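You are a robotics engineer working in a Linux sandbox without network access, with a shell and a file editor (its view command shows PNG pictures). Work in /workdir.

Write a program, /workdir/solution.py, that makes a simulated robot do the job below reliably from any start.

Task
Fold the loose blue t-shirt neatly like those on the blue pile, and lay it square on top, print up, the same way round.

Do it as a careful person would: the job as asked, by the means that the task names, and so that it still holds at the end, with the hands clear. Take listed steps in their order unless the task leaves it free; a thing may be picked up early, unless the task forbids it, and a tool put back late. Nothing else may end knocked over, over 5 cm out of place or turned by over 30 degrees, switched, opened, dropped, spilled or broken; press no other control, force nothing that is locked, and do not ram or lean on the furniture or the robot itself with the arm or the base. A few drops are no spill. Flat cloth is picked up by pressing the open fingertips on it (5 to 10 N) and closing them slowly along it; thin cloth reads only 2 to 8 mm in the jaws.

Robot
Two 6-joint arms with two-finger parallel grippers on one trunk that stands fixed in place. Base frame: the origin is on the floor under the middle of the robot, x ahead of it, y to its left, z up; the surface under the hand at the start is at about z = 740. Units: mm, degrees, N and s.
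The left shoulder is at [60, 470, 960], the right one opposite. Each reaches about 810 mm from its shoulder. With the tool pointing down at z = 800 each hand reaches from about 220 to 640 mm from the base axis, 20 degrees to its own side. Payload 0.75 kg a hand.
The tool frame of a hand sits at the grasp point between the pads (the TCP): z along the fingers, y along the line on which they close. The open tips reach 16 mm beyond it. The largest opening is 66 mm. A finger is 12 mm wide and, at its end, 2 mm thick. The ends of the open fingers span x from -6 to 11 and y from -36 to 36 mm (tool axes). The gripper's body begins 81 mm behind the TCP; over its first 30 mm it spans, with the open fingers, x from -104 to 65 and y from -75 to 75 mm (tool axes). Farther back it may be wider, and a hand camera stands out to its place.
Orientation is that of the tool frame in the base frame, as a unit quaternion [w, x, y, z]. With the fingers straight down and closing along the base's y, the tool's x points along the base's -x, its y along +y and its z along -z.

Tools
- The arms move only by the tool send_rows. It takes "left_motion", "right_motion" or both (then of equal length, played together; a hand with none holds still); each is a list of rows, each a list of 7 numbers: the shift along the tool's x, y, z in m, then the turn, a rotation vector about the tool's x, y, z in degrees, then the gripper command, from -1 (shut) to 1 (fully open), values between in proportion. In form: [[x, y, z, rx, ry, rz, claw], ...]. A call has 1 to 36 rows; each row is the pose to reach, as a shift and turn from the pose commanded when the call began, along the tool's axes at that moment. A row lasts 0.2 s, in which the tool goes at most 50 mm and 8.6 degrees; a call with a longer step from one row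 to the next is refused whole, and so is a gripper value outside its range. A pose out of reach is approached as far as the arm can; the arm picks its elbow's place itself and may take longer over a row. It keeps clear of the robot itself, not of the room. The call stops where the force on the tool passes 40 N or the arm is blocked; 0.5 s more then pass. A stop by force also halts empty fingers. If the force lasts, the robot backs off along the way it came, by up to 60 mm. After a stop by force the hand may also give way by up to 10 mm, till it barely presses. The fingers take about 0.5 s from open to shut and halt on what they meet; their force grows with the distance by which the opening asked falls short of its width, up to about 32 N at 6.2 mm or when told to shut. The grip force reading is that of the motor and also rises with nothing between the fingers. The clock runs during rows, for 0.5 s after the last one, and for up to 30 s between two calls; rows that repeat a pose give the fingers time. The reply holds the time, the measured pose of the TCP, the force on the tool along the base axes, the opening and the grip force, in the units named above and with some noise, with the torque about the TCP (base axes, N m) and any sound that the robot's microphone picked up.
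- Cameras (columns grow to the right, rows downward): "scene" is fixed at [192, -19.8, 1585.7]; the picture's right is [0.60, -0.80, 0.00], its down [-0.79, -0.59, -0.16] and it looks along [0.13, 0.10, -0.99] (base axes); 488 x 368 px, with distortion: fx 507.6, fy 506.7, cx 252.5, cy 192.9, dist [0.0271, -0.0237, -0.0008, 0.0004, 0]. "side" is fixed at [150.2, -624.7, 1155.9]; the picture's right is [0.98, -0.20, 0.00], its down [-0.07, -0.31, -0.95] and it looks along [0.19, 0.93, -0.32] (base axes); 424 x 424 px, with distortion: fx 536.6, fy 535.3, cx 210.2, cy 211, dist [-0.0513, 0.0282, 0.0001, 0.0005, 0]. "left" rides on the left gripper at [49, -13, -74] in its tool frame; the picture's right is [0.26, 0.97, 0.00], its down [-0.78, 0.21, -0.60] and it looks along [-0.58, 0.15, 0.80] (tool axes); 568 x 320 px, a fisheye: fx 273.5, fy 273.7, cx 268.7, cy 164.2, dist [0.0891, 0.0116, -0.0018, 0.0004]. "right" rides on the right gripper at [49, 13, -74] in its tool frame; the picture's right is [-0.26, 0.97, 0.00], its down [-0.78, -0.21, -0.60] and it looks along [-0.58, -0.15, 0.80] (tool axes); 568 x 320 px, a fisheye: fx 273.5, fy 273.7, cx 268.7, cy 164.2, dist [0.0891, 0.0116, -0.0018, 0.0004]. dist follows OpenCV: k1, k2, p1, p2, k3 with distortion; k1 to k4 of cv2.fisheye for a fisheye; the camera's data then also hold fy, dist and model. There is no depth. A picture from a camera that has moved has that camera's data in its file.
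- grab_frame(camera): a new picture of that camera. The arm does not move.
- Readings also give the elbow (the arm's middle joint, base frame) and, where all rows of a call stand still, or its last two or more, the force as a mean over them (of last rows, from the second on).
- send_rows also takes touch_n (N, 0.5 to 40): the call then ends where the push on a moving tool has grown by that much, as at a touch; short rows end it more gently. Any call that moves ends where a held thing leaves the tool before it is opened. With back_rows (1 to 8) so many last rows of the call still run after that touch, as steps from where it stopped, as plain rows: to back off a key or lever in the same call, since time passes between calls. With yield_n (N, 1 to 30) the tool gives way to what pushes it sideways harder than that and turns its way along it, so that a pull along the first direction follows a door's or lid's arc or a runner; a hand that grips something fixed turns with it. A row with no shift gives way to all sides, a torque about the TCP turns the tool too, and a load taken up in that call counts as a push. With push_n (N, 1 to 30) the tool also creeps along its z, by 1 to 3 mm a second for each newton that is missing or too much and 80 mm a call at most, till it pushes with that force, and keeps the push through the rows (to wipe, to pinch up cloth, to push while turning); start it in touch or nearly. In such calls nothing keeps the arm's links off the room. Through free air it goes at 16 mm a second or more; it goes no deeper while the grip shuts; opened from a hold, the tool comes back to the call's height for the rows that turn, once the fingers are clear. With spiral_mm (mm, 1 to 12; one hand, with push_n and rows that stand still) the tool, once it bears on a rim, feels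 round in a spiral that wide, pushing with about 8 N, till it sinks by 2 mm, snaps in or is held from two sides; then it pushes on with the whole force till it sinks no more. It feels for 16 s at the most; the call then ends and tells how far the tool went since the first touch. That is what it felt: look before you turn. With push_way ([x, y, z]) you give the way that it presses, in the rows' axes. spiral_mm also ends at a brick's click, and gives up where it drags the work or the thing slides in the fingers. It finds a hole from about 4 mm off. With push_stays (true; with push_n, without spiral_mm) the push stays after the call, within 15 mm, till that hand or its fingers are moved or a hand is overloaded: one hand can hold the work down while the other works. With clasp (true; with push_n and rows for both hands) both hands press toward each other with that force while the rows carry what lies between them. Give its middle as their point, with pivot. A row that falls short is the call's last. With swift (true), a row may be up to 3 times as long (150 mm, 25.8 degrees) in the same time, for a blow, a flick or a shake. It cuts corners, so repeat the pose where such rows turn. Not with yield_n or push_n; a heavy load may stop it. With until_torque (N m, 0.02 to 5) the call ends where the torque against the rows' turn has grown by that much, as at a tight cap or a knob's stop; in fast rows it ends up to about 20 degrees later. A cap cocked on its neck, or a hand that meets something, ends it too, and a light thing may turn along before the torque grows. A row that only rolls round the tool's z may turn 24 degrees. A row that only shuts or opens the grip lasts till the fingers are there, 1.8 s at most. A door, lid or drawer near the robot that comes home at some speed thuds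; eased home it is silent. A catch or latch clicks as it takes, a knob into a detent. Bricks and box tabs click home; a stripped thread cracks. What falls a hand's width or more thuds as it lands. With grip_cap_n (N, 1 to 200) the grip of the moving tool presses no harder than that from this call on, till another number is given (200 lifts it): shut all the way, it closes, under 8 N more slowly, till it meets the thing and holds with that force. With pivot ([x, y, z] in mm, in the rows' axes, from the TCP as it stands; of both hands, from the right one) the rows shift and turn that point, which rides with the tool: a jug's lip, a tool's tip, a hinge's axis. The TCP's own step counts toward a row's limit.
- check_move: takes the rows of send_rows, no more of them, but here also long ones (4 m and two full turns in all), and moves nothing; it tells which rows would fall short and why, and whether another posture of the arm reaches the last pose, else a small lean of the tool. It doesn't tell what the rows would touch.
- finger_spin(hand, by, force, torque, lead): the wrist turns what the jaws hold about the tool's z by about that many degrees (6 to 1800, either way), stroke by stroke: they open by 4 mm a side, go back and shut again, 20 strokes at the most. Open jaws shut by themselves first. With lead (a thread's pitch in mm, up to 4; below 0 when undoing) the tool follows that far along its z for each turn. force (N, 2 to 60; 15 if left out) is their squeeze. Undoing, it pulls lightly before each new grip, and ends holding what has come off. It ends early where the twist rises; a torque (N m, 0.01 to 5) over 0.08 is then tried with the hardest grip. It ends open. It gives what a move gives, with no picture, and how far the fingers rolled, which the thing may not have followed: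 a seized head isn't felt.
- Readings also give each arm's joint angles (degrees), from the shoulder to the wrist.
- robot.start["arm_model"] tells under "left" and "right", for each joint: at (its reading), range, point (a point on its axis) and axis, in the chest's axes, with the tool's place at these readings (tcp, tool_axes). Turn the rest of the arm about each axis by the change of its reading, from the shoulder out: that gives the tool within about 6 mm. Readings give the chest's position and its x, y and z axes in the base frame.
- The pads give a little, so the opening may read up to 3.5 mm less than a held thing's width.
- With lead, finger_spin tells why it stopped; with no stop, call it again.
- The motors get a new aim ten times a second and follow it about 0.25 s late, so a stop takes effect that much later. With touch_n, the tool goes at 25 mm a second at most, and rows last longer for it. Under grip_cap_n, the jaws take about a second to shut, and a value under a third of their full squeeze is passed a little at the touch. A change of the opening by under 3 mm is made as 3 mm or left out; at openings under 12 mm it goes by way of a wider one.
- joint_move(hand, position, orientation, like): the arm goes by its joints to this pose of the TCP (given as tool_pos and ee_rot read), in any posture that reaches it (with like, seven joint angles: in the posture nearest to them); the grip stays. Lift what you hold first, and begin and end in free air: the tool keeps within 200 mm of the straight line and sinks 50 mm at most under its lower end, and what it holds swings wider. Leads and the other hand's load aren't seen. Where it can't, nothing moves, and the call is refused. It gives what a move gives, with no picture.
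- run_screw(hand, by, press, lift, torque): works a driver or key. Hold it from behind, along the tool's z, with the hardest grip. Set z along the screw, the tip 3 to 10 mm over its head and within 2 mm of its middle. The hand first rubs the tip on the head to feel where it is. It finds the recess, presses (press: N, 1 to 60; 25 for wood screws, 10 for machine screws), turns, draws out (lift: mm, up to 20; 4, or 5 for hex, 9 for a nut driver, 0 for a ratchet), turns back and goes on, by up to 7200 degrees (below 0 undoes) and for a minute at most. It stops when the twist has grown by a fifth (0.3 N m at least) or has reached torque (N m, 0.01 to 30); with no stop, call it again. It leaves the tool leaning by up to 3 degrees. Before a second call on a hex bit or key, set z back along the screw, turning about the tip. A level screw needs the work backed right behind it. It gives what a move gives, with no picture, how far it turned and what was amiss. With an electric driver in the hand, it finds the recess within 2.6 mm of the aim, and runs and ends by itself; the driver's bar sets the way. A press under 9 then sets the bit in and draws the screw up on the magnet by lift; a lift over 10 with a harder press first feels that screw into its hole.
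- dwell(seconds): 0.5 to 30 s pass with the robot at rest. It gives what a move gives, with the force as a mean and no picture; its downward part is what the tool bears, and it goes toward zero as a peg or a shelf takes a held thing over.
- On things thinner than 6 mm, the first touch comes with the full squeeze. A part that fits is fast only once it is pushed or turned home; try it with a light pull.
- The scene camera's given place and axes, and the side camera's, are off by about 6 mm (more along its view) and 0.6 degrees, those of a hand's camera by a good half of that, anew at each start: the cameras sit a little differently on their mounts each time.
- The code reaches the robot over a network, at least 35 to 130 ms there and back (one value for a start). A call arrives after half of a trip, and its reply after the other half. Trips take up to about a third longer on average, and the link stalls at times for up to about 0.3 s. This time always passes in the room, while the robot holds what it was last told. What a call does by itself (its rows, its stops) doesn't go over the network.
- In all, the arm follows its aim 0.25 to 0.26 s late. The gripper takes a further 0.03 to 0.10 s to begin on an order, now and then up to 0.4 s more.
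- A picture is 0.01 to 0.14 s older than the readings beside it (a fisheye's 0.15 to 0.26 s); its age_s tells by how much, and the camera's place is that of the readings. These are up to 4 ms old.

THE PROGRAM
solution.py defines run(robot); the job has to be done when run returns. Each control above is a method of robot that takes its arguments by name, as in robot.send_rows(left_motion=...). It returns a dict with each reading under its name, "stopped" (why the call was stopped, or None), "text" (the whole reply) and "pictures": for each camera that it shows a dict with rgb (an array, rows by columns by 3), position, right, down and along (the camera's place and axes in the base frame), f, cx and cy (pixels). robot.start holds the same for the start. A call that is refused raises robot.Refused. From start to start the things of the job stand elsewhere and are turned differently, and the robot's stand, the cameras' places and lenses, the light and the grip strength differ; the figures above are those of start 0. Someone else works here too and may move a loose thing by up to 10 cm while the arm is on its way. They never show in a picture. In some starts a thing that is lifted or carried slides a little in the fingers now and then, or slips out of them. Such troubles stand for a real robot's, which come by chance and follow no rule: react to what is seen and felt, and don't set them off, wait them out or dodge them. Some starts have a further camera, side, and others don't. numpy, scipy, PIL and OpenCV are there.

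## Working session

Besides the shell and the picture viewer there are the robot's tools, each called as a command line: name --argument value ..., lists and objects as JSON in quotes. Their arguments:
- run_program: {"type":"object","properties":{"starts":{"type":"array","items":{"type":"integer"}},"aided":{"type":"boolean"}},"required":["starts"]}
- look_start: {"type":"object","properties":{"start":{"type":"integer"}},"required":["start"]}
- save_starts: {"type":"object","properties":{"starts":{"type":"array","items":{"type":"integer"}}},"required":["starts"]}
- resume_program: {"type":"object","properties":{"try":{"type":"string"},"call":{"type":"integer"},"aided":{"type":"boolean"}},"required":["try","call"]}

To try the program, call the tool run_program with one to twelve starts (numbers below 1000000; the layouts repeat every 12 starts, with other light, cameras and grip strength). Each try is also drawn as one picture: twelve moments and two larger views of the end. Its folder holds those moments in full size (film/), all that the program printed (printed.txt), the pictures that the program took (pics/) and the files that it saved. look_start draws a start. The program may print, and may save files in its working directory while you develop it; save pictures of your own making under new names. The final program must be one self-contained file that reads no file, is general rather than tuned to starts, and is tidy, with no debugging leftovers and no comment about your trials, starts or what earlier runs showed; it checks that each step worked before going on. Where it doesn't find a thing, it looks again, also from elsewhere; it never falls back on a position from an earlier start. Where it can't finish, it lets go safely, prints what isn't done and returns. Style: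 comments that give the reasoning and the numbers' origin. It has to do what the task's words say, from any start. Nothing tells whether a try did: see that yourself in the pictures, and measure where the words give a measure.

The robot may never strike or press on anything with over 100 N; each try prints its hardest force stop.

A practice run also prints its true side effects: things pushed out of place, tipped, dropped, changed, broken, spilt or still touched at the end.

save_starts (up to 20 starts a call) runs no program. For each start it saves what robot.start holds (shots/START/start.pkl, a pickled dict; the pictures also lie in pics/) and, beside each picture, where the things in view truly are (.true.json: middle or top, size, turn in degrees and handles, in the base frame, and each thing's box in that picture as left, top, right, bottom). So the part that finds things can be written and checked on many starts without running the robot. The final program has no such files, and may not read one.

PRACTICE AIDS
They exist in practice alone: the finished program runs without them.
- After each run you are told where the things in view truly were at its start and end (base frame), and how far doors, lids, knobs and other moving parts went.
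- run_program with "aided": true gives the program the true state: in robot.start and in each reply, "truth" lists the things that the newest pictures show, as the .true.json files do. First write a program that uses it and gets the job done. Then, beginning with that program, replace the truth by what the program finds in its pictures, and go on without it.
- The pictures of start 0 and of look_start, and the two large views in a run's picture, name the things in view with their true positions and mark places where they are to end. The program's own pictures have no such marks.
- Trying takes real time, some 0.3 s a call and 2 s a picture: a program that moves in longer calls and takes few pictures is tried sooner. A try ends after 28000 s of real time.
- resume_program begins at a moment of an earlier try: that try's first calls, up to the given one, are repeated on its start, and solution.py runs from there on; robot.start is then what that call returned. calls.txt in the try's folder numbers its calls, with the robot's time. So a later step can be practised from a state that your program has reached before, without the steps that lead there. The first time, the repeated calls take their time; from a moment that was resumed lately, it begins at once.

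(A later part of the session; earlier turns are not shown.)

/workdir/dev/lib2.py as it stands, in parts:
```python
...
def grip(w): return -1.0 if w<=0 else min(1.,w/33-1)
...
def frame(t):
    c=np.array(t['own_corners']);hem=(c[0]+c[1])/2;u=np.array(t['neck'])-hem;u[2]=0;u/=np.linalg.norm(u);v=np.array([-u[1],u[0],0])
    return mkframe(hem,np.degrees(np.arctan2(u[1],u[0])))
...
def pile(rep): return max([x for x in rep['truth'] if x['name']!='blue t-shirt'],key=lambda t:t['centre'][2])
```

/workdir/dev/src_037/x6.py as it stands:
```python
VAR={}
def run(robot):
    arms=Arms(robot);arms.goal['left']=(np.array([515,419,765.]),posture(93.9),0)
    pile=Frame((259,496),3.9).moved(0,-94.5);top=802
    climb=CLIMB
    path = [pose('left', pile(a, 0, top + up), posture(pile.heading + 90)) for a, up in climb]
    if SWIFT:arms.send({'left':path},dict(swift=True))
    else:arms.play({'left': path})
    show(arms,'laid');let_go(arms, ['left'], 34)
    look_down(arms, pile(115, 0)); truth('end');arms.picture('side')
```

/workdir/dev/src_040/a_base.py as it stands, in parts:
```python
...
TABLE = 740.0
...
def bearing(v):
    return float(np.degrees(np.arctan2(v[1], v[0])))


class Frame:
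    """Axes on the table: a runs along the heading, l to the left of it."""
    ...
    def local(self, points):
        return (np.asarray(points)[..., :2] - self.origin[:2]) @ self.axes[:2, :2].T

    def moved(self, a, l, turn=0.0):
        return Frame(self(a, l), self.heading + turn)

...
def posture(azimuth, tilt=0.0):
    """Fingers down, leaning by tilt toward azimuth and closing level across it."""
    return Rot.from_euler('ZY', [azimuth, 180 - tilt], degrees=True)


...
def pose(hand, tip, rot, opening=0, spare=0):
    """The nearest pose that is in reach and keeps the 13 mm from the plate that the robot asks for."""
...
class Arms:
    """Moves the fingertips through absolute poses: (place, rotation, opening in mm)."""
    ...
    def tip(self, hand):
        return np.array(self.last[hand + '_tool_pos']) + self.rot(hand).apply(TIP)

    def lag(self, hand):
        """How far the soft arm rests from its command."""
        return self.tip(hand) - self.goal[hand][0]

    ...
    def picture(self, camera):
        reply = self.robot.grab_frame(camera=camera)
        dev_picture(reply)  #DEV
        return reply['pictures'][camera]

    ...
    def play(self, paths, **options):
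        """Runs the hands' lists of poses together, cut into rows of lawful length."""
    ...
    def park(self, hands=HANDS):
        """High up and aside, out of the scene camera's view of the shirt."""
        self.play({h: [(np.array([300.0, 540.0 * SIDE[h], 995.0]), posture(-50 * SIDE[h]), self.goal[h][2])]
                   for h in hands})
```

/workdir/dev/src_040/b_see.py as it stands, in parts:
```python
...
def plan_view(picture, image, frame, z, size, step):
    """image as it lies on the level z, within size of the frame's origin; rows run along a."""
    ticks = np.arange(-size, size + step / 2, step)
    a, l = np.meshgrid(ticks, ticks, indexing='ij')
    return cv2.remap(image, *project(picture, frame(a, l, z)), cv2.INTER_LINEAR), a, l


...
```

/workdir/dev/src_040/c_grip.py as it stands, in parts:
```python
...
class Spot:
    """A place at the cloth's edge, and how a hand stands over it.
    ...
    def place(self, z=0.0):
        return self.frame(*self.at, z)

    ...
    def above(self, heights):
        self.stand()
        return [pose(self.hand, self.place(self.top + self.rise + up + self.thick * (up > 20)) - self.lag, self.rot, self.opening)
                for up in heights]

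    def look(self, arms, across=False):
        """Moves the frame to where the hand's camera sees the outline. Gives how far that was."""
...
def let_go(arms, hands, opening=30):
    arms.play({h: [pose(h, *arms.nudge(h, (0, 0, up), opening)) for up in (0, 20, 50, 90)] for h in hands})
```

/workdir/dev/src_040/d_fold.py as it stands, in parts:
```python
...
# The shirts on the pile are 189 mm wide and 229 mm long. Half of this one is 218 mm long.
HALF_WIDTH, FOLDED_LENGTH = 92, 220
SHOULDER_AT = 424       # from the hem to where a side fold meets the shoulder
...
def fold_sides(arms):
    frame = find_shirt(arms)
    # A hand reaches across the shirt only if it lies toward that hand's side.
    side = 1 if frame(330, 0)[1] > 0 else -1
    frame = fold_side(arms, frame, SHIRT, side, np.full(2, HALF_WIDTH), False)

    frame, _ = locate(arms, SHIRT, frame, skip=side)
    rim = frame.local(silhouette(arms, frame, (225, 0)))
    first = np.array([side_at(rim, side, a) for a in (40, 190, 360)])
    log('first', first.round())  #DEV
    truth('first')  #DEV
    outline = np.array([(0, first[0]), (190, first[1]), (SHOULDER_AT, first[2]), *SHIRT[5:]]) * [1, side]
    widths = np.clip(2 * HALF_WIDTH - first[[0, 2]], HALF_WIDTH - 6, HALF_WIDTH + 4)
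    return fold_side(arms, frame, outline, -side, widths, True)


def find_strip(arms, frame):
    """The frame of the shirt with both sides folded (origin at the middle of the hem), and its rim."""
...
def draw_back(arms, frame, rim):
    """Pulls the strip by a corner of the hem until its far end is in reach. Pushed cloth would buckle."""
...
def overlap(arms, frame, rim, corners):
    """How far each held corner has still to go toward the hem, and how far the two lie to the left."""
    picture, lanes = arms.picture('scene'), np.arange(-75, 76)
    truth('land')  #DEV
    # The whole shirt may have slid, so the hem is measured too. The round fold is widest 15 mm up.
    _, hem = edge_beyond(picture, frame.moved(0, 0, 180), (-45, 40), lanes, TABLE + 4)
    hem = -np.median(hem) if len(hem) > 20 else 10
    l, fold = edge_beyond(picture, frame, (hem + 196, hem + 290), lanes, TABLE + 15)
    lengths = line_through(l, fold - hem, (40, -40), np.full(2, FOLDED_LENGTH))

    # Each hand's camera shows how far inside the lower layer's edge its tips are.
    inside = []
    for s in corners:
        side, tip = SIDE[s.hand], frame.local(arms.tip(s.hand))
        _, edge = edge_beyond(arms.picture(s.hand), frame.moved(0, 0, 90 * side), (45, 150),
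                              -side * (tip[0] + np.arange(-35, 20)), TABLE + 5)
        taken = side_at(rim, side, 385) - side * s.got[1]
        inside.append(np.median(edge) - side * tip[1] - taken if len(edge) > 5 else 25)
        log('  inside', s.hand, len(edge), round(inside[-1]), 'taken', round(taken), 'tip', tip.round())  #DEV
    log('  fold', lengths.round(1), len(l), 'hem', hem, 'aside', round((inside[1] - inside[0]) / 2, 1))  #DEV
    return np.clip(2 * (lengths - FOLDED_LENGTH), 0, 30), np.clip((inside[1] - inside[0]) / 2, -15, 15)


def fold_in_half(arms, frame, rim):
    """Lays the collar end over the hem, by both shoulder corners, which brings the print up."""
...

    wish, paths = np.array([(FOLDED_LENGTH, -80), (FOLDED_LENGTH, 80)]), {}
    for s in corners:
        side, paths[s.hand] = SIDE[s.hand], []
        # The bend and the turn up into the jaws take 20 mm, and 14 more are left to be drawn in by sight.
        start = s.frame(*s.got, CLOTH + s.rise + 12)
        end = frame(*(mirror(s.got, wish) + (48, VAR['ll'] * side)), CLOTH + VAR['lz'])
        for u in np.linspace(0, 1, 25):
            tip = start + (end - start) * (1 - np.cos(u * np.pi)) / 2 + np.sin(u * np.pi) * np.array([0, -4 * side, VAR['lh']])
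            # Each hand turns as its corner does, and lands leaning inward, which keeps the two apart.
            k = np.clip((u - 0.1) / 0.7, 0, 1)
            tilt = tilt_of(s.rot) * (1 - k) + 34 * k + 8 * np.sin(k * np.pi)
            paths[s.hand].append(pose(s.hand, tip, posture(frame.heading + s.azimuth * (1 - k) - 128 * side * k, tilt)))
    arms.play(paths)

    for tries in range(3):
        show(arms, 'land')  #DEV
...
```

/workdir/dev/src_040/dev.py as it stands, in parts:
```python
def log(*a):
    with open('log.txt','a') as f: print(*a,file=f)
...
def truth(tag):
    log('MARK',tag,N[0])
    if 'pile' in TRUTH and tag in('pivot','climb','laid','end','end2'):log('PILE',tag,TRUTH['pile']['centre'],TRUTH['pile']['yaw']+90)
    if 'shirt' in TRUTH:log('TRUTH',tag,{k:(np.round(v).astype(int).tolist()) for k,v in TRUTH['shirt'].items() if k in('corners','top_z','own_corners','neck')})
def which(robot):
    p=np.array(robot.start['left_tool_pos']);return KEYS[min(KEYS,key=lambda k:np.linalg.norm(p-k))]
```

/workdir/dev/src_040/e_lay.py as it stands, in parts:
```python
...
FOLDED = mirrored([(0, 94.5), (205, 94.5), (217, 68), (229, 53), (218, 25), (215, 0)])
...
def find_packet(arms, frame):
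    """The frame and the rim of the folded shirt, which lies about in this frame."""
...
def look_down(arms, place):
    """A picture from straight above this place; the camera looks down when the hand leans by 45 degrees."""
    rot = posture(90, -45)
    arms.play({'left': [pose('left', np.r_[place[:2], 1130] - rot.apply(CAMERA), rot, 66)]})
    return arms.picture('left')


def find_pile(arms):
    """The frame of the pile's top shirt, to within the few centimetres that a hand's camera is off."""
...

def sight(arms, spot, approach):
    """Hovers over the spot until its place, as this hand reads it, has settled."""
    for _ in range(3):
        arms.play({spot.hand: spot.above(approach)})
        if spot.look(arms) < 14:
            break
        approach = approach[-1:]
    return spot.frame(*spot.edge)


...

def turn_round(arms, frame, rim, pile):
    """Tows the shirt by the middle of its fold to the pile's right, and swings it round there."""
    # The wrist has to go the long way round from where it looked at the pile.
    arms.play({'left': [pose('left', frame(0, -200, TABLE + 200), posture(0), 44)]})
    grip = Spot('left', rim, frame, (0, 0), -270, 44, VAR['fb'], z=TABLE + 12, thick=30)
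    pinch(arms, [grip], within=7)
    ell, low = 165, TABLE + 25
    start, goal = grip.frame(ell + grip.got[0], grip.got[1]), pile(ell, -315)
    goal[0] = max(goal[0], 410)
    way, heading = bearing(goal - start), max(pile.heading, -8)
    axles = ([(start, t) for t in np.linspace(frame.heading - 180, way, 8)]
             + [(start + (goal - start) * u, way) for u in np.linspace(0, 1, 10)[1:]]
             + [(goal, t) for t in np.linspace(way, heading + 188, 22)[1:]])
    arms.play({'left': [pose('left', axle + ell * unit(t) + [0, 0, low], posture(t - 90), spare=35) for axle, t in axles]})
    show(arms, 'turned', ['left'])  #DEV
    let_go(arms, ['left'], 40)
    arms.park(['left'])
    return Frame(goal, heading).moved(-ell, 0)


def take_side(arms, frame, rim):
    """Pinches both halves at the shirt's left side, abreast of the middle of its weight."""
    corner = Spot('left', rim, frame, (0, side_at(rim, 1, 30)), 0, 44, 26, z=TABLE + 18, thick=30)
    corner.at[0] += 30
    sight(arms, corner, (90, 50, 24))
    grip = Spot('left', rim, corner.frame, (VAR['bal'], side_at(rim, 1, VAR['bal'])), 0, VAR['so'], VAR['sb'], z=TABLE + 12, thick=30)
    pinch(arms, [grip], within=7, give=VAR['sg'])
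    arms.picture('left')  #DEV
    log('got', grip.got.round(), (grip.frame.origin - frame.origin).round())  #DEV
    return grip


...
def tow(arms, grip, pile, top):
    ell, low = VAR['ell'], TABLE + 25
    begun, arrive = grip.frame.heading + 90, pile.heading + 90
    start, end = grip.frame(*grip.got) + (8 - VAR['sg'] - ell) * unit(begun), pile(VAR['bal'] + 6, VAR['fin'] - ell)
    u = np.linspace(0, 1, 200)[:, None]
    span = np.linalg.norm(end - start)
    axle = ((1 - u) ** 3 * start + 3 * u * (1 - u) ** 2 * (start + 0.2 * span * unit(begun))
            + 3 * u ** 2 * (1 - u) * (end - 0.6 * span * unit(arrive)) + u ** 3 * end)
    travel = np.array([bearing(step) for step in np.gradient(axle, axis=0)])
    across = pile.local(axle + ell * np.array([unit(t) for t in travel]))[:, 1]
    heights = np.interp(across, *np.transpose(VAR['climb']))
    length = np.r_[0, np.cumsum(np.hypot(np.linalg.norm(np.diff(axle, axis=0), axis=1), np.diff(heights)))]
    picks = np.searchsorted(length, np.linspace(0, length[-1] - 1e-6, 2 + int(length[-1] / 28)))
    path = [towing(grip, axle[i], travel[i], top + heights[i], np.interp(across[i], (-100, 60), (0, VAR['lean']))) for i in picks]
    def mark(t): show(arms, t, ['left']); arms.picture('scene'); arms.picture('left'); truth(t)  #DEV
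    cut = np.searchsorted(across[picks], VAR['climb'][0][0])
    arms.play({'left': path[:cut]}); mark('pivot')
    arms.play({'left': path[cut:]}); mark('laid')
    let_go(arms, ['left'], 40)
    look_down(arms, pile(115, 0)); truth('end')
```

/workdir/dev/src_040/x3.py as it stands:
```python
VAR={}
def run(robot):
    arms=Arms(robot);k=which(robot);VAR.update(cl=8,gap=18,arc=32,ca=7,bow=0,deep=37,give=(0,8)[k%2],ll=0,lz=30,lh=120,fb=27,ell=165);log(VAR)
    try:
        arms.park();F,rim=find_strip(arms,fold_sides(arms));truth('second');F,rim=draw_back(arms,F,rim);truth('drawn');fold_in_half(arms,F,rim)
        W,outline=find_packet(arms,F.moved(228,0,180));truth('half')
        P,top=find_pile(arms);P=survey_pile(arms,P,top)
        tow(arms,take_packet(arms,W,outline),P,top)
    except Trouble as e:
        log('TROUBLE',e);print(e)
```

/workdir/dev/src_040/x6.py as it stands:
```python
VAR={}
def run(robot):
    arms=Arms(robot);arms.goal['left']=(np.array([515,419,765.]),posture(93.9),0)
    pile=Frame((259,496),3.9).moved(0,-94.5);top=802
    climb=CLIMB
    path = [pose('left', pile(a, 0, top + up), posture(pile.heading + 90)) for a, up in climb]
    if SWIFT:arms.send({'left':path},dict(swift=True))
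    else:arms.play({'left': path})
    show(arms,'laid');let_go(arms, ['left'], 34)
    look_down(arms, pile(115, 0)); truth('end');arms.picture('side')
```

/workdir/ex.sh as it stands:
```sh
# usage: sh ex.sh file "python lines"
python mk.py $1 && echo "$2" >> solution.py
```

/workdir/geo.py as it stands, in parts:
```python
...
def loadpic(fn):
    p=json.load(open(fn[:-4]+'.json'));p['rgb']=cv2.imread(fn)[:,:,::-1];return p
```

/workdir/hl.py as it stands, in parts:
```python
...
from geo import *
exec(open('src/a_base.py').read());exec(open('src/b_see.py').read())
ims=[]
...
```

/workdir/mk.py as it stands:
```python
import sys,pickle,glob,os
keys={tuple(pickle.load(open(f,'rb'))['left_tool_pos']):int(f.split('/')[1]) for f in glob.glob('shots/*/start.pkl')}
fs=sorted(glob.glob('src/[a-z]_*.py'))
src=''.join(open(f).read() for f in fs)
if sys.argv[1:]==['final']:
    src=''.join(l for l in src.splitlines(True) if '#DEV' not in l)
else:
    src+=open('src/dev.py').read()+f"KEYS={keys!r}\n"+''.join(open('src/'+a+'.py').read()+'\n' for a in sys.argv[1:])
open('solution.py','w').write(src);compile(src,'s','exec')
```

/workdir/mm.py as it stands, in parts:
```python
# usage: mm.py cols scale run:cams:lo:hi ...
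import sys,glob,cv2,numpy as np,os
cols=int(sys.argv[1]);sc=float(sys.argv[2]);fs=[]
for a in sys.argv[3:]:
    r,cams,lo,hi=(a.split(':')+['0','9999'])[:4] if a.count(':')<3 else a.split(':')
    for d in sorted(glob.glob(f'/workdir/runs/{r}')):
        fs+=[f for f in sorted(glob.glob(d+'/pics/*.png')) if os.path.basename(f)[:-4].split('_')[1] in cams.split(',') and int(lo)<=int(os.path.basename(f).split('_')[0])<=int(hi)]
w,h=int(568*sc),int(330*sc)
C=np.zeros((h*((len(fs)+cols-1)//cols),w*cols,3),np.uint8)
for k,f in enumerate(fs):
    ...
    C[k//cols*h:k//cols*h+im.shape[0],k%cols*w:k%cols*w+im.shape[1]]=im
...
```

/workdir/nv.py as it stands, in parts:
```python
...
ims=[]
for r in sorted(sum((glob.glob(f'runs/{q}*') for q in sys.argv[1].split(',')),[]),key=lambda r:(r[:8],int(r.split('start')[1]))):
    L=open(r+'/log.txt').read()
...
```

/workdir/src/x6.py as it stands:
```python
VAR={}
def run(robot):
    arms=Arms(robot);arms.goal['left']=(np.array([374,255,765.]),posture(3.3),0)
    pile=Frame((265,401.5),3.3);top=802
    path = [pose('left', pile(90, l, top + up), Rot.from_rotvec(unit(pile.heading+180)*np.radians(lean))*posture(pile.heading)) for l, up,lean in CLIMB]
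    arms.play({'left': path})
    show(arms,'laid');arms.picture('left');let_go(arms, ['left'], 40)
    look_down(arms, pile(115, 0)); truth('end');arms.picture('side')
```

View /workdir/m.png

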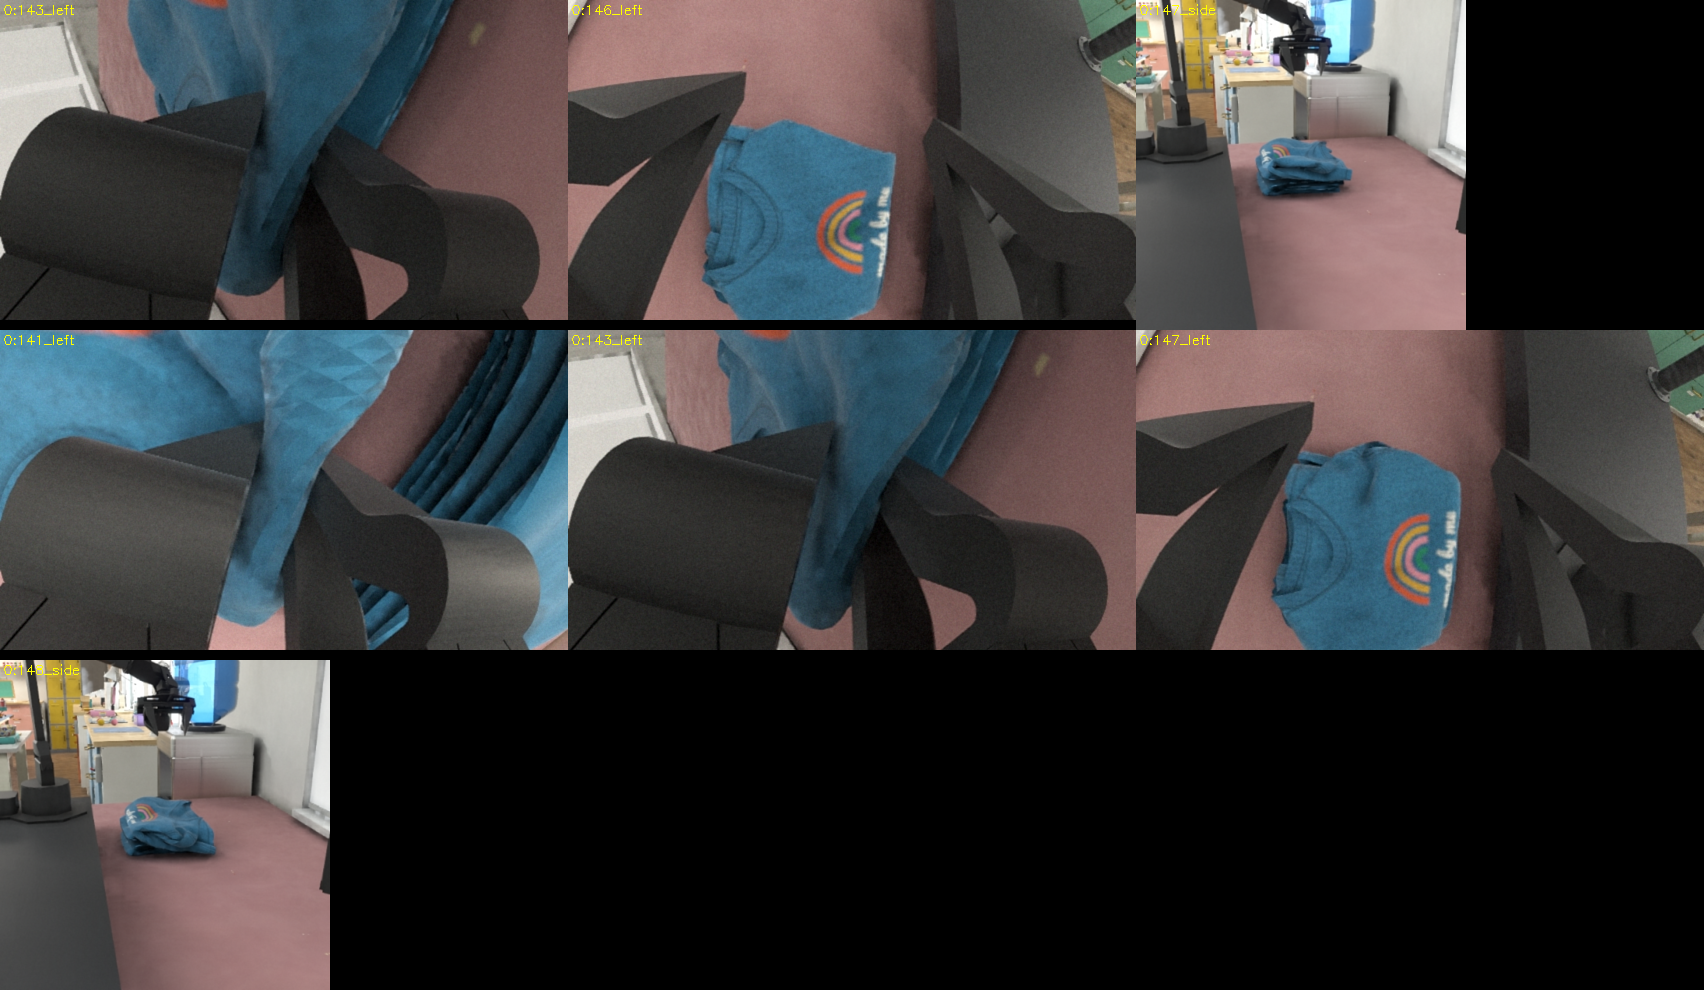

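```bash
cd /workdir && sed -i "s/    arms.play({'left': path})/    arms.send({'left':path},dict(swift=True))/; s/look_down(arms, pile(115, 0))/look_down(arms, pile(100, 30))/" src/x6.py && sh ex.sh x6 "CLIMB=[(-145,-5,0),(-130,35,0),(-90,62,0),(-20,58,12),(45,40,28),(80,25,40),(92,20,45),(92,20,45)]"
```

```text
(no output)
```

resume_program --try "040_start0" --call 117 --aided true

```text
start 0: the program ran to its end; ended at 149 s after 6 calls; force stops 0; side effects: none; picture: runs/043_start0/film.png
truly, at the start (base frame, mm): blue t-shirt middle [457.0, -1.0, 742.0], its own corners (two of the hem, then the upper outer ends) [[304.0, -242.0, 742.0], [180.0, 67.0, 742.0], [469.0, 276.0, 743.0], [657.0, -192.0, 743.0]], the middle of its top edge [645.0, 75.0, 742.0], 100% lying open; folded blue t-shirt middle [363.0, 419.0, 792.0], turned -88.0 degrees; folded blue t-shirt middle [376.0, 420.0, 771.0], turned -87.0 degrees; folded blue t-shirt middle [369.0, 423.0, 750.0], turned -90.0 degrees
truly, at the end (base frame, mm): blue t-shirt middle [353.0, 422.0, 815.0], its own corners (two of the hem, then the upper outer ends) [[463.0, 467.0, 813.0], [475.0, 337.0, 793.0], [318.0, 375.0, 807.0], [323.0, 482.0, 811.0]], the middle of its top edge [447.0, 437.0, 809.0], 31% lying open; folded blue t-shirt middle [363.0, 438.0, 792.0], turned -89.0 degrees; folded blue t-shirt middle [376.0, 421.0, 771.0], turned -87.0 degrees; folded blue t-shirt middle [368.0, 423.0, 750.0], turned -90.0 degrees
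```

```bash
cd /workdir && sh ex.sh x6 "CLIMB=[(-145,-5,0),(-130,35,0),(-70,70,0),(50,45,0),(88,22,0),(88,20,0),(88,20,0)]"
```

```text
(no output)
```

resume_program --try "040_start0" --call 117 --aided true

```text
start 0: the program ran to its end; ended at 149 s after 6 calls; force stops 0; side effects: none; picture: runs/044_start0/film.png
truly, at the start (base frame, mm): blue t-shirt middle [457.0, -1.0, 742.0], its own corners (two of the hem, then the upper outer ends) [[304.0, -242.0, 742.0], [180.0, 67.0, 742.0], [469.0, 276.0, 743.0], [657.0, -192.0, 743.0]], the middle of its top edge [645.0, 75.0, 742.0], 100% lying open; folded blue t-shirt middle [363.0, 419.0, 792.0], turned -88.0 degrees; folded blue t-shirt middle [376.0, 420.0, 771.0], turned -87.0 degrees; folded blue t-shirt middle [369.0, 423.0, 750.0], turned -90.0 degrees
truly, at the end (base frame, mm): blue t-shirt middle [343.0, 423.0, 815.0], its own corners (two of the hem, then the upper outer ends) [[452.0, 457.0, 819.0], [465.0, 341.0, 802.0], [308.0, 378.0, 807.0], [309.0, 483.0, 811.0]], the middle of its top edge [437.0, 433.0, 810.0], 30% lying open; folded blue t-shirt middle [362.0, 439.0, 792.0], turned -91.0 degrees; folded blue t-shirt middle [376.0, 424.0, 771.0], turned -88.0 degrees; folded blue t-shirt middle [368.0, 425.0, 750.0], turned -90.0 degrees
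```

```bash
cd /workdir; for r in 043 044; do cat runs/${r}_*/log.txt | cut -c1-250 | grep -v MARK; done; python mm.py 3 1 "043*:left,side:142:999" "044*:left,side:142:999"
```

```text
laid t 144.4 | l [350. 499. 822.] e[1. 3. 2.] F[-6. -5.  2.] w6.2 | r [ 299. -537.  991.] e[0. 0. 0.] F[ 0.  0. -0.] w34.0
PILE end [363.0, 438.0, 792.0] 1.0
TRUTH end {'corners': [[262, 327, 821], [473, 314, 791], [458, 522, 804], [263, 508, 810]], 'top_z': 849, 'own_corners': [[463, 467, 813], [475, 337, 793], [318, 375, 807], [323, 482, 811]], 'neck': [447, 437, 809]}
laid t 144.2 | l [350. 495. 822.] e[4. 5. 6.] F[ 2. -1.  4.] w6.5 | r [ 299. -537.  991.] e[0. 0. 0.] F[ 0.  0. -1.] w34.0
PILE end [362.0, 439.0, 792.0] -1.0
TRUTH end {'corners': [[253, 326, 817], [461, 316, 791], [452, 514, 816], [254, 511, 816]], 'top_z': 851, 'own_corners': [[452, 457, 819], [465, 341, 802], [308, 378, 807], [309, 483, 811]], 'neck': [437, 433, 810]}
6 (660, 1704, 3)
```

View /workdir/m.png

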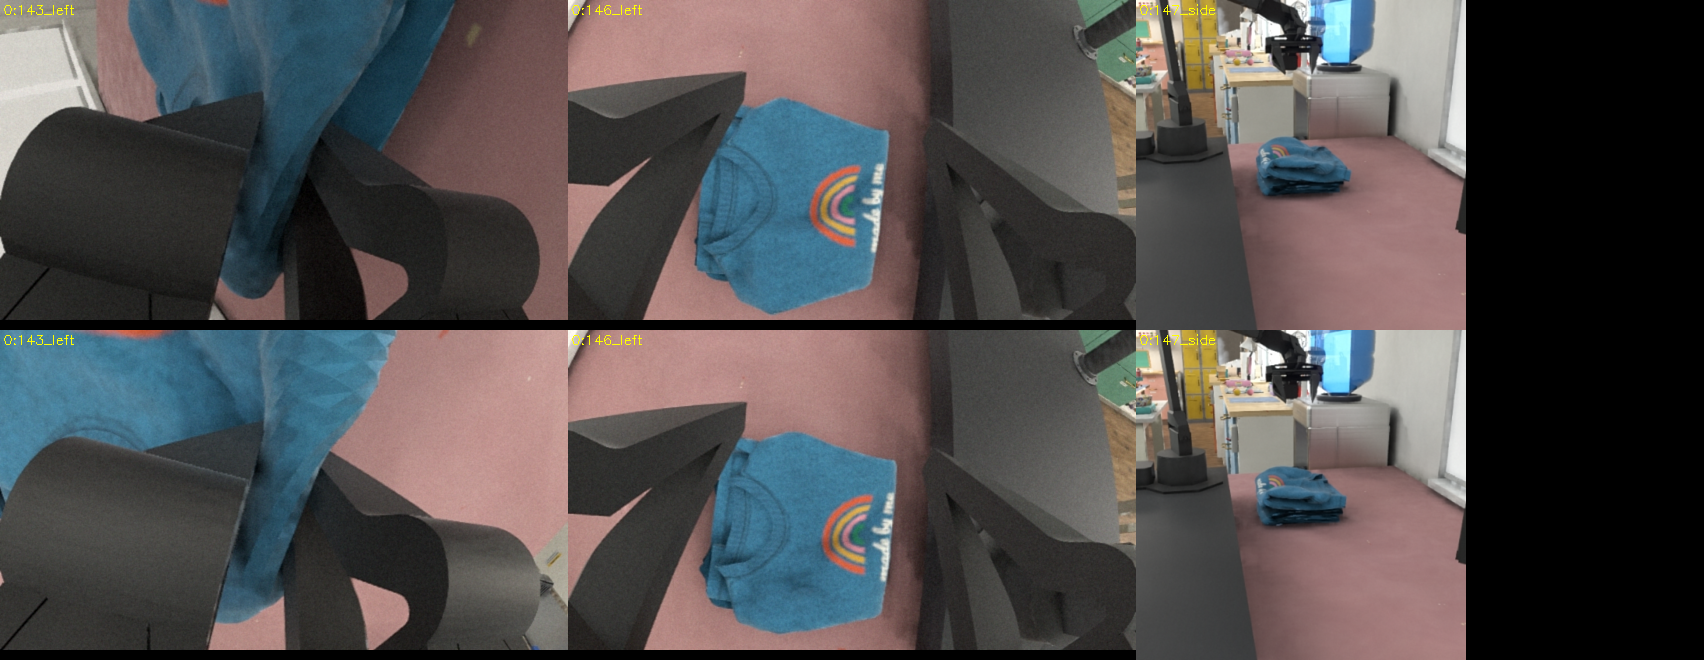

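```bash
cd /workdir && python pv.py 027,028,029 6 x; for r in 027 028 029; do echo $r; head -1 runs/${r}_start0/log.txt; grep -h -A1 "corners.append" runs/${r}_start0/solution.py | head -1; grep -h "end = frame(\*(mirror(s.got" runs/${r}_start0/solution.py; done
```

```text
027
028
029
{'cl': 8, 'gap': 18, 'arc': 32, 'ca': 7, 'bow': 0, 'deep': 12, 'll': -2, 'lz': 30, 'lh': 120}
        corners.append(Spot(hand_on(side), rim, frame, corner, corner - VAR['deep'] * diagonal, -45 * side, 40, z=TABLE + 7))
        end = frame(*(mirror(s.got, wish) + (34, VAR['ll'] * side)), CLOTH + VAR['lz'])head: cannot open 'runs/027_start0/log.txt' for reading: No such file or directory
grep: runs/027_start0/solution.py: No such file or directory
grep: runs/027_start0/solution.py: No such file or directory
head: cannot open 'runs/028_start0/log.txt' for reading: No such file or directory
grep: runs/028_start0/solution.py: No such file or directory
grep: runs/028_start0/solution.py: No such file or directory
```

View /workdir/m.png

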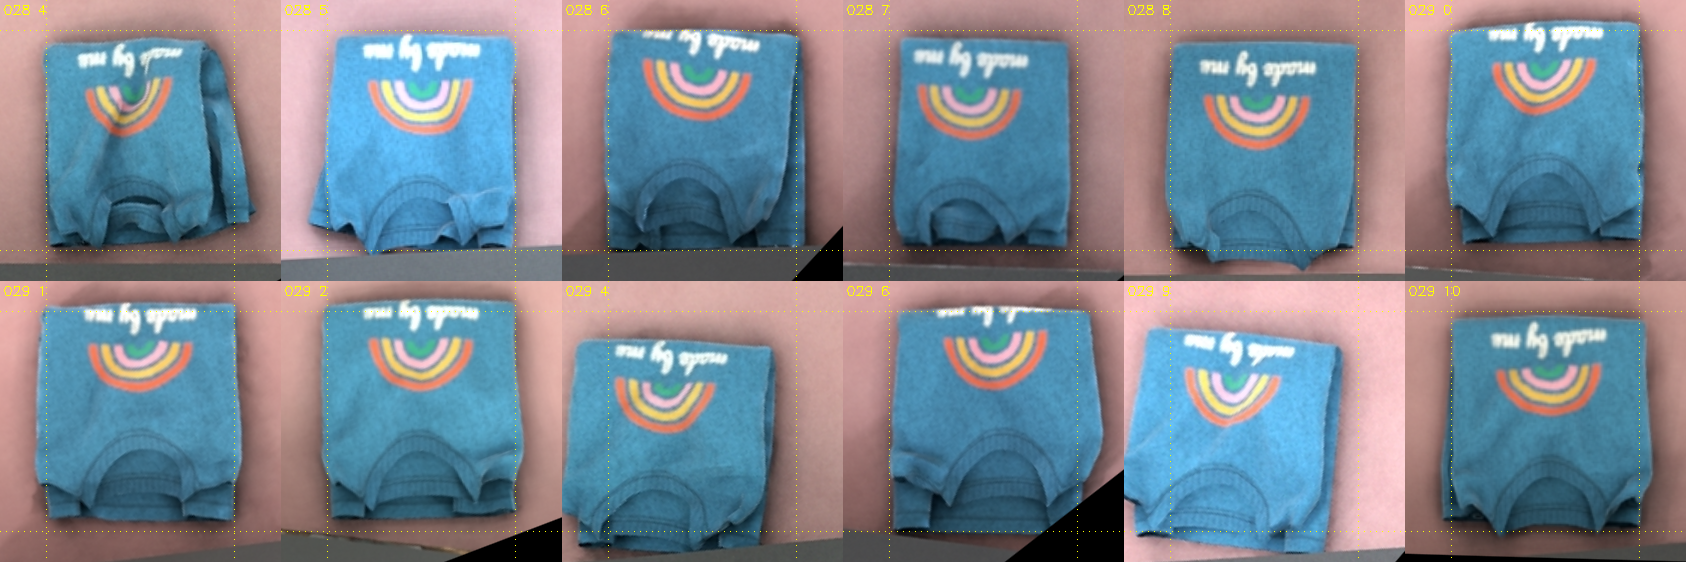

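```bash
cd /workdir && head -1 runs/028_start8/log.txt; awk '/^def fold_in_half/,/arms.park\(\)/' runs/028_start8/solution.py | cut -c1-200; grep HALF_WIDTH, runs/028_start8/solution.py | head -1; grep -hE "^strip" runs/028_start{5,6,7,8}/log.txt runs/029_start{0,1,2,10}/log.txt runs/030_start{0,1,4,5,6,9}/log.txt | cut -c1-100 | grep "off 0"
```

```text
{'x0': 195, 'ha': -4, 'hl': 0, 'hy': 5, 'cl': 8, 'bite': 33, 'br': 0, 'gap': 22, 'ro': 40, 'bd': 88, 'arc': 0.1, 'ca': 7, 'hb': 0, 'hd': 1, 'lt': 34, 'land': 0, 'lz': 30, 'lh': 120, 'hbr': 0}
def fold_in_half(arms, frame, rim):
    """Lays the collar end over the hem, by both shoulder corners, which brings the print up."""
    shoulders, hems = [], []
    for side in (1, -1):
        diagonal = unit(45 * side)[:2]
        corner = rim[np.argmax(rim @ diagonal)]
        shoulders.append(Spot(hand_on(side), rim, frame, corner, corner - 14 * diagonal, -45 * side, opening=40, z=TABLE + 7))
        # The hands lean inward as they land, which keeps their bodies apart.
        hems.append(Spot(hand_on(side), rim, frame, (12, side * side_at(rim, side, 30)), (28, side * 82), -128 * side,
                         opening=50, top=CLOTH + 2, z=TABLE + 5, least=VAR['lt']))
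    log('corners', [s.edge.round() for s in shoulders])  #DEV
    pinch(arms, shoulders)
    paths = {}
    for s, hem in zip(shoulders, hems):
        side, paths[s.hand] = SIDE[s.hand], []
        start = s.frame(*s.got, CLOTH + s.rise + 12)
        # The corner was drawn 18 mm along its diagonal into the jaws.
        end = hem.frame(440 - s.got[0] + VAR['land'], s.got[1] - 11 * side, CLOTH + hem.rise + VAR['lz'])
        for u in np.linspace(0, 1, 25)[1:]:
            tip = start + (end - start) * (1 - np.cos(u * np.pi)) / 2 + [0, -side * 6 * np.sin(u * np.pi), VAR['lh'] * np.sin(u * np.pi)]
            k = np.clip((u - 0.1) / 0.7, 0, 1)
            tilt = tilt_of(s.rot) * (1 - k) + VAR['lt'] * k + 8 * np.sin(k * np.pi)
            paths[s.hand].append(pose(s.hand, tip, posture(frame.heading - side * (45 + 83 * k), tilt)))
    arms.play(paths)
    show(arms, 'land')  #DEV
    arms.picture('scene'); truth('land'); arms.picture('left'); arms.picture('right')  #DEV
    arms.play(brush_off({h: arms.goal[h] for h in HANDS}, {h: VAR['hbr'] * unit(frame.heading + 140 * SIDE[h]) for h in HANDS}, 30))
    arms.play({h: [pose(h, frame(120, SIDE[h] * 170, CLOTH + 170), posture(frame.heading - 110 * SIDE[h], 36), 30)] for h in HANDS})
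    arms.park()
strip [209. -37.] 3.2 len 445.0 w [176, 180, 184, 182, 188] off 0.0
strip [203.  53.] -6.9 len 431.0 w [181, 185, 188, 187, 190] off 0.0
strip [203. -53.] 6.3 len 442.0 w [178, 185, 187, 186, 190] off 0.0
strip [207.  60.] -4.8 len 435.0 w [175, 180, 183, 183, 188] off 0.0
strip [205. -33.] 3.3 len 445.0 w [174, 181, 188, 186, 192] off 0.0
strip [202.  56.] -7.5 len 434.0 w [181, 188, 189, 190, 193] off 0.0
strip [204.  64.] -5.8 len 436.0 w [177, 183, 184, 187, 193] off 0.0
strip [209. -61.] 6.6 len 448.0 w [178, 186, 187, 186, 187] off 0.0
strip [200. -62.] 5.2 len 443.0 w [173, 183, 187, 188, 193] off 0.0
strip [212.  46.] -5.6 len 439.0 w [179, 180, 179, 182, 183] off 0.0
```

```bash
cd /workdir && python - <<'E'
s=open('src/e_lay.py').read()
a=s.index('def sight');b=s.index('def turn_round')
s=s[:a]+'''def sight(arms, spot, approach, across=False):
    """Hovers over the spot until its place, as this hand reads it, has settled."""
    for _ in range(3):
        arms.play({spot.hand: spot.above(approach)})
        if spot.look(arms, across) < 14:
            break
        approach = approach[-1:]
    return spot.frame(*spot.edge) + arms.lag(spot.hand) * 0


def survey_pile(arms, frame, top):
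    """The pile's frame as the left hand reads it in the posture in which it lays the shirt down."""
    far = Spot('left', FOLDED, frame, (205, 94.5), 0, 66, 43, top, top)
    shoulder = sight(arms, far, (120, 70, 30))
    near = Spot('left', FOLDED, far.frame, (40, 94.5), 0, 66, 43, top, top)
    heading = bearing(shoulder - sight(arms, near, (30,), across=True))
    arms.play({'left': near.above([90])})
    log('survey', Frame(shoulder, heading)(-90, -94.5).round(), round(heading, 1))  #DEV
    return Frame(shoulder, heading).moved(-205, -94.5)


'''+s[b:]
s=s.replace(" + arms.lag(spot.hand) * 0","")
s=s.replace("""    goal[0] = max(goal[0], 410)
""","""    goal[0] = max(goal[0], 410)
    while pile.local(goal)[1] > -315:
        goal[1] -= 2
""")
s=s.replace("""    let_go(arms, ['left'], 40)
    arms.park(['left'])
    return Frame(goal""","""    let_go(arms, ['left'], 40)
    arms.play({'left': [pose('left', np.r_[goal[:2], TABLE + 190], posture(20), 66)]})
    return Frame(goal""")
s=s.replace("    corner.at[0] += 30\n","")
s=s.replace("pile(VAR['bal'] + 6, VAR['fin'] - ell)","pile(grip.got[0] + VAR['fa'], grip.got[1] + VAR['fin'] - ell)")
s=s.replace("int(length[-1] / 28)","int(length[-1] / 34)")
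s=s.replace("look_down(arms, pile(115, 0)); truth('end')","look_down(arms, pile(95, 0)); truth('end')")
open('src/e_lay.py','w').write(s)
s=open('src/d_fold.py').read()
s=s.replace("HALF_WIDTH, FOLDED_LENGTH = 92, 220","HALF_WIDTHS, FOLDED_LENGTH = np.array([92, 87]), 216")
s=s.replace("np.full(2, HALF_WIDTH)","HALF_WIDTHS").replace("np.clip(2 * HALF_WIDTH - first[[0, 2]], HALF_WIDTH - 6, HALF_WIDTH + 4)","np.clip(2 * HALF_WIDTHS - first[[0, 2]], HALF_WIDTHS - 6, HALF_WIDTHS + 4)")
s=s.replace("np.array([0, -4 * side, VAR['lh']])","np.array([0, -6 * side, VAR['lh']])")
s=s.replace("side * tip[1] - taken if len(edge) > 5 else 25)","side * tip[1] - taken if len(edge) > 5 else np.nan)")
s=s.replace("round(inside[-1])","np.round(inside[-1])")
s=s.replace("""    log('  fold', lengths""","""    # Where only one edge shows, that hand is brought to its own place.
    inside = np.where(np.isnan(inside), -VAR['ll'], inside)
    log('  fold', lengths""")
open('src/d_fold.py','w').write(s)
open('src/x3.py','w').write('''VAR={}
def run(robot):
    arms=Arms(robot);k=which(robot);VAR.update(cl=8,gap=18,arc=32,ca=7,bow=0,deep=35,give=0,ll=-9,lz=30,lh=120,fb=27,bal=95,so=66,sb=58,sg=10,lean=0,ell=130,fa=6,fin=22,climb=[(-150,-37),(-130,10),(-110,45),(-85,62),(-50,62),(0,48),(50,30),(90,20)]);VAR.update(OVER(k));log(VAR)
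    try:
        arms.park();F,rim=find_strip(arms,fold_sides(arms));truth('second');F,rim=draw_back(arms,F,rim);truth('drawn');fold_in_half(arms,F,rim)
        W,rim=find_packet(arms,F.moved(228,0,180));truth('half')
        P,top=find_pile(arms);W=turn_round(arms,W,rim,P);P=survey_pile(arms,P,top);log('P',P.origin,P.heading,'W',W.origin,W.heading);arms.park()
        W,rim=find_packet(arms,W);truth('round')
        tow(arms,take_side(arms,W,rim),P,top)
        arms.park();arms.picture('scene');truth('end2')
    except Trouble as e:
        log('TROUBLE',e);print(e)
OVER=lambda k:{}
''')
E
python mk.py x3; cat > ev.py <<'E'
# end views: the last top view of each run, rectified in the true pile frame shifted by the picture's own error, + truth numbers
import glob,cv2,numpy as np,re,sys,ast
from geo import *
exec(open('src/a_base.py').read());exec(open('src/b_see.py').read())
ims=[]
for r in sorted(sum((glob.glob(f'runs/{q}*') for q in sys.argv[1].split(',')),[]),key=lambda r:(r[:8],int(r.split('start')[1]))):
    L=open(r+'/log.txt').read()
    m=re.findall(r'PILE end \[(\S+), (\S+), \S+ (\S+)',L)
    if not m:continue
    x,y,h=map(float,m[-1]);F=Frame((x,y),h).moved(-114.5,0)
    m0=re.findall(r'PILE pivot \[(\S+), (\S+), \S+ (\S+)',L)
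    T=ast.literal_eval(re.findall(r'TRUTH end (.*)',L)[-1]);c=F.local(np.array(T['corners'],float));c=c[np.lexsort((c[:,1]>0,c[:,0]>110))]
    print(r[5:],'drag',(F.local(np.array([x,y]))-F.local(np.array(m0[0][:2],float))).round() if m0 else '',round(h-float(m0[0][2])) if m0 else '','corners',c.round().astype(int).tolist(),'yaw',round(bearing(c[1]-c[0])-90),'hem',F.local(np.array(T['own_corners'][:2],float)).round().astype(int).tolist(),'neck',F.local(np.array(T['neck'],float)).round(),'top',T['top_z'])
    p=loadpic(sorted(glob.glob(r+'/pics/*left.png'))[-1]);im=np.ascontiguousarray(plan_view(p,np.ascontiguousarray(p['rgb'][:,:,::-1]),F.moved(115,0),822,170,1)[0][::-1,::-1])
    cv2.putText(im,r[5:8]+' '+r.split('start')[1],(3,14),0,0.45,(0,255,255),1);im[330:333,10:199]=(0,255,255);im[50:279,5:8]=(0,255,255);ims.append(im)
c=int(sys.argv[2])
while len(ims)%c:ims.append(ims[0]*0)
cv2.imwrite('m.png',np.vstack([np.hstack(ims[i:i+c]) for i in range(0,len(ims),c)]))
E
```

```text
(no output)
```

run_program --starts '[0,1,4,5,8,11]' --aided true

```text
start 0: the program ran to its end; ended at 153 s after 118 calls; force stops 0; side effects: none; picture: runs/045_start0/film.png
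truly, at the start (base frame, mm): blue t-shirt middle [457.0, -1.0, 742.0], its own corners (two of the hem, then the upper outer ends) [[304.0, -242.0, 742.0], [180.0, 67.0, 742.0], [469.0, 276.0, 743.0], [657.0, -192.0, 743.0]], the middle of its top edge [645.0, 75.0, 742.0], 100% lying open; folded blue t-shirt middle [363.0, 419.0, 792.0], turned -88.0 degrees; folded blue t-shirt middle [376.0, 420.0, 771.0], turned -87.0 degrees; folded blue t-shirt middle [369.0, 423.0, 750.0], turned -90.0 degrees
truly, at the end (base frame, mm): blue t-shirt middle [338.0, 436.0, 818.0], its own corners (two of the hem, then the upper outer ends) [[423.0, 458.0, 808.0], [451.0, 361.0, 810.0], [358.0, 473.0, 811.0], [308.0, 464.0, 824.0]], the middle of its top edge [431.0, 436.0, 829.0], 26% lying open; folded blue t-shirt middle [363.0, 432.0, 792.0], turned -92.0 degrees; folded blue t-shirt middle [376.0, 420.0, 771.0], turned -87.0 degrees; folded blue t-shirt middle [368.0, 423.0, 750.0], turned -90.0 degrees

start 1: the program ran to its end; ended at 77 s after 61 calls; force stops 0; side effects: none; picture: runs/045_start1/film.png
truly, at the start (base frame, mm): blue t-shirt middle [432.0, 64.0, 742.0], its own corners (two of the hem, then the upper outer ends) [[191.0, -89.0, 742.0], [211.0, 244.0, 742.0], [562.0, 309.0, 743.0], [532.0, -195.0, 743.0]], the middle of its top edge [635.0, 52.0, 742.0], 100% lying open
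truly, at the end (base frame, mm): blue t-shirt middle [438.0, 33.0, 747.0], its own corners (two of the hem, then the upper outer ends) [[215.0, -28.0, 748.0], [217.0, 121.0, 747.0], [554.0, 9.0, 756.0], [550.0, 74.0, 766.0]], the middle of its top edge [637.0, 14.0, 742.0], 54% lying open
a place to grip is out of reach

start 4: the program ran to its end; ended at 153 s after 114 calls; force stops 0; side effects: none; picture: runs/045_start4/film.png
truly, at the start (base frame, mm): blue t-shirt middle [451.0, 41.0, 742.0], its own corners (two of the hem, then the upper outer ends) [[212.0, -115.0, 742.0], [228.0, 218.0, 742.0], [578.0, 287.0, 743.0], [554.0, -217.0, 743.0]], the middle of its top edge [654.0, 31.0, 742.0], 100% lying open; folded blue t-shirt middle [339.0, 468.0, 792.0], turned -106.0 degrees; folded blue t-shirt middle [347.0, 460.0, 771.0], turned -105.0 degrees; folded blue t-shirt middle [342.0, 469.0, 750.0], turned -108.0 degrees
truly, at the end (base frame, mm): blue t-shirt middle [310.0, 489.0, 819.0], its own corners (two of the hem, then the upper outer ends) [[353.0, 480.0, 812.0], [394.0, 383.0, 809.0], [338.0, 523.0, 824.0], [308.0, 556.0, 832.0]], the middle of its top edge [399.0, 459.0, 808.0], 25% lying open; folded blue t-shirt middle [342.0, 483.0, 792.0], turned -111.0 degrees; folded blue t-shirt middle [347.0, 462.0, 771.0], turned -106.0 degrees; folded blue t-shirt middle [342.0, 469.0, 750.0], turned -108.0 degrees

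start 5: the program ran to its end; ended at 154 s after 120 calls; force stops 0; side effects: none; picture: runs/045_start5/film.png
truly, at the start (base frame, mm): blue t-shirt middle [446.0, -66.0, 742.0], its own corners (two of the hem, then the upper outer ends) [[228.0, -250.0, 742.0], [202.0, 82.0, 742.0], [541.0, 194.0, 743.0], [580.0, -308.0, 743.0]], the middle of its top edge [648.0, -50.0, 742.0], 100% lying open; folded blue t-shirt middle [395.0, 393.0, 792.0], turned -90.0 degrees
truly, at the end (base frame, mm): blue t-shirt middle [367.0, 412.0, 817.0], its own corners (two of the hem, then the upper outer ends) [[430.0, 417.0, 808.0], [481.0, 328.0, 810.0], [368.0, 426.0, 807.0], [400.0, 408.0, 820.0]], the middle of its top edge [458.0, 418.0, 827.0], 26% lying open; folded blue t-shirt middle [396.0, 407.0, 792.0], turned -95.0 degrees; folded blue t-shirt middle [407.0, 393.0, 771.0], turned -89.0 degrees; folded blue t-shirt middle [399.0, 396.0, 750.0], turned -92.0 degrees

start 8: the program ran to its end; ended at 129 s after 101 calls; force stops 0; side effects: none; picture: runs/045_start8/film.png
truly, at the start (base frame, mm): blue t-shirt middle [428.0, -39.0, 742.0], its own corners (two of the hem, then the upper outer ends) [[205.0, -217.0, 742.0], [188.0, 115.0, 742.0], [530.0, 219.0, 743.0], [556.0, -285.0, 743.0]], the middle of its top edge [631.0, -28.0, 742.0], 100% lying open; folded blue t-shirt middle [408.0, 385.0, 792.0], turned -69.0 degrees; folded blue t-shirt middle [419.0, 384.0, 771.0], turned -67.0 degrees; folded blue t-shirt middle [412.0, 388.0, 750.0], turned -70.0 degrees
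truly, at the end (base frame, mm): blue t-shirt middle [371.0, 396.0, 817.0], its own corners (two of the hem, then the upper outer ends) [[447.0, 437.0, 812.0], [502.0, 344.0, 809.0], [369.0, 364.0, 807.0], [343.0, 409.0, 807.0]], the middle of its top edge [459.0, 427.0, 833.0], 26% lying open; folded blue t-shirt middle [404.0, 404.0, 792.0], turned -76.0 degrees; folded blue t-shirt middle [419.0, 385.0, 771.0], turned -68.0 degrees; folded blue t-shirt middle [411.0, 389.0, 750.0], turned -70.0 degrees

start 11: the program ran to its end; ended at 154 s after 117 calls; force stops 0; side effects: none; picture: runs/045_start11/film.png
truly, at the start (base frame, mm): blue t-shirt middle [437.0, 20.0, 742.0], its own corners (two of the hem, then the upper outer ends) [[199.0, -137.0, 742.0], [213.0, 196.0, 742.0], [563.0, 267.0, 743.0], [541.0, -237.0, 743.0]], the middle of its top edge [640.0, 11.0, 742.0], 100% lying open; folded blue t-shirt middle [344.0, 496.0, 792.0], turned -64.0 degrees; folded blue t-shirt middle [354.0, 495.0, 771.0], turned -63.0 degrees; folded blue t-shirt middle [346.0, 497.0, 750.0], turned -66.0 degrees
truly, at the end (base frame, mm): blue t-shirt middle [314.0, 494.0, 817.0], its own corners (two of the hem, then the upper outer ends) [[379.0, 536.0, 817.0], [447.0, 459.0, 809.0], [308.0, 522.0, 822.0], [304.0, 520.0, 809.0]], the middle of its top edge [406.0, 531.0, 822.0], 26% lying open; folded blue t-shirt middle [337.0, 515.0, 792.0], turned -71.0 degrees
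```

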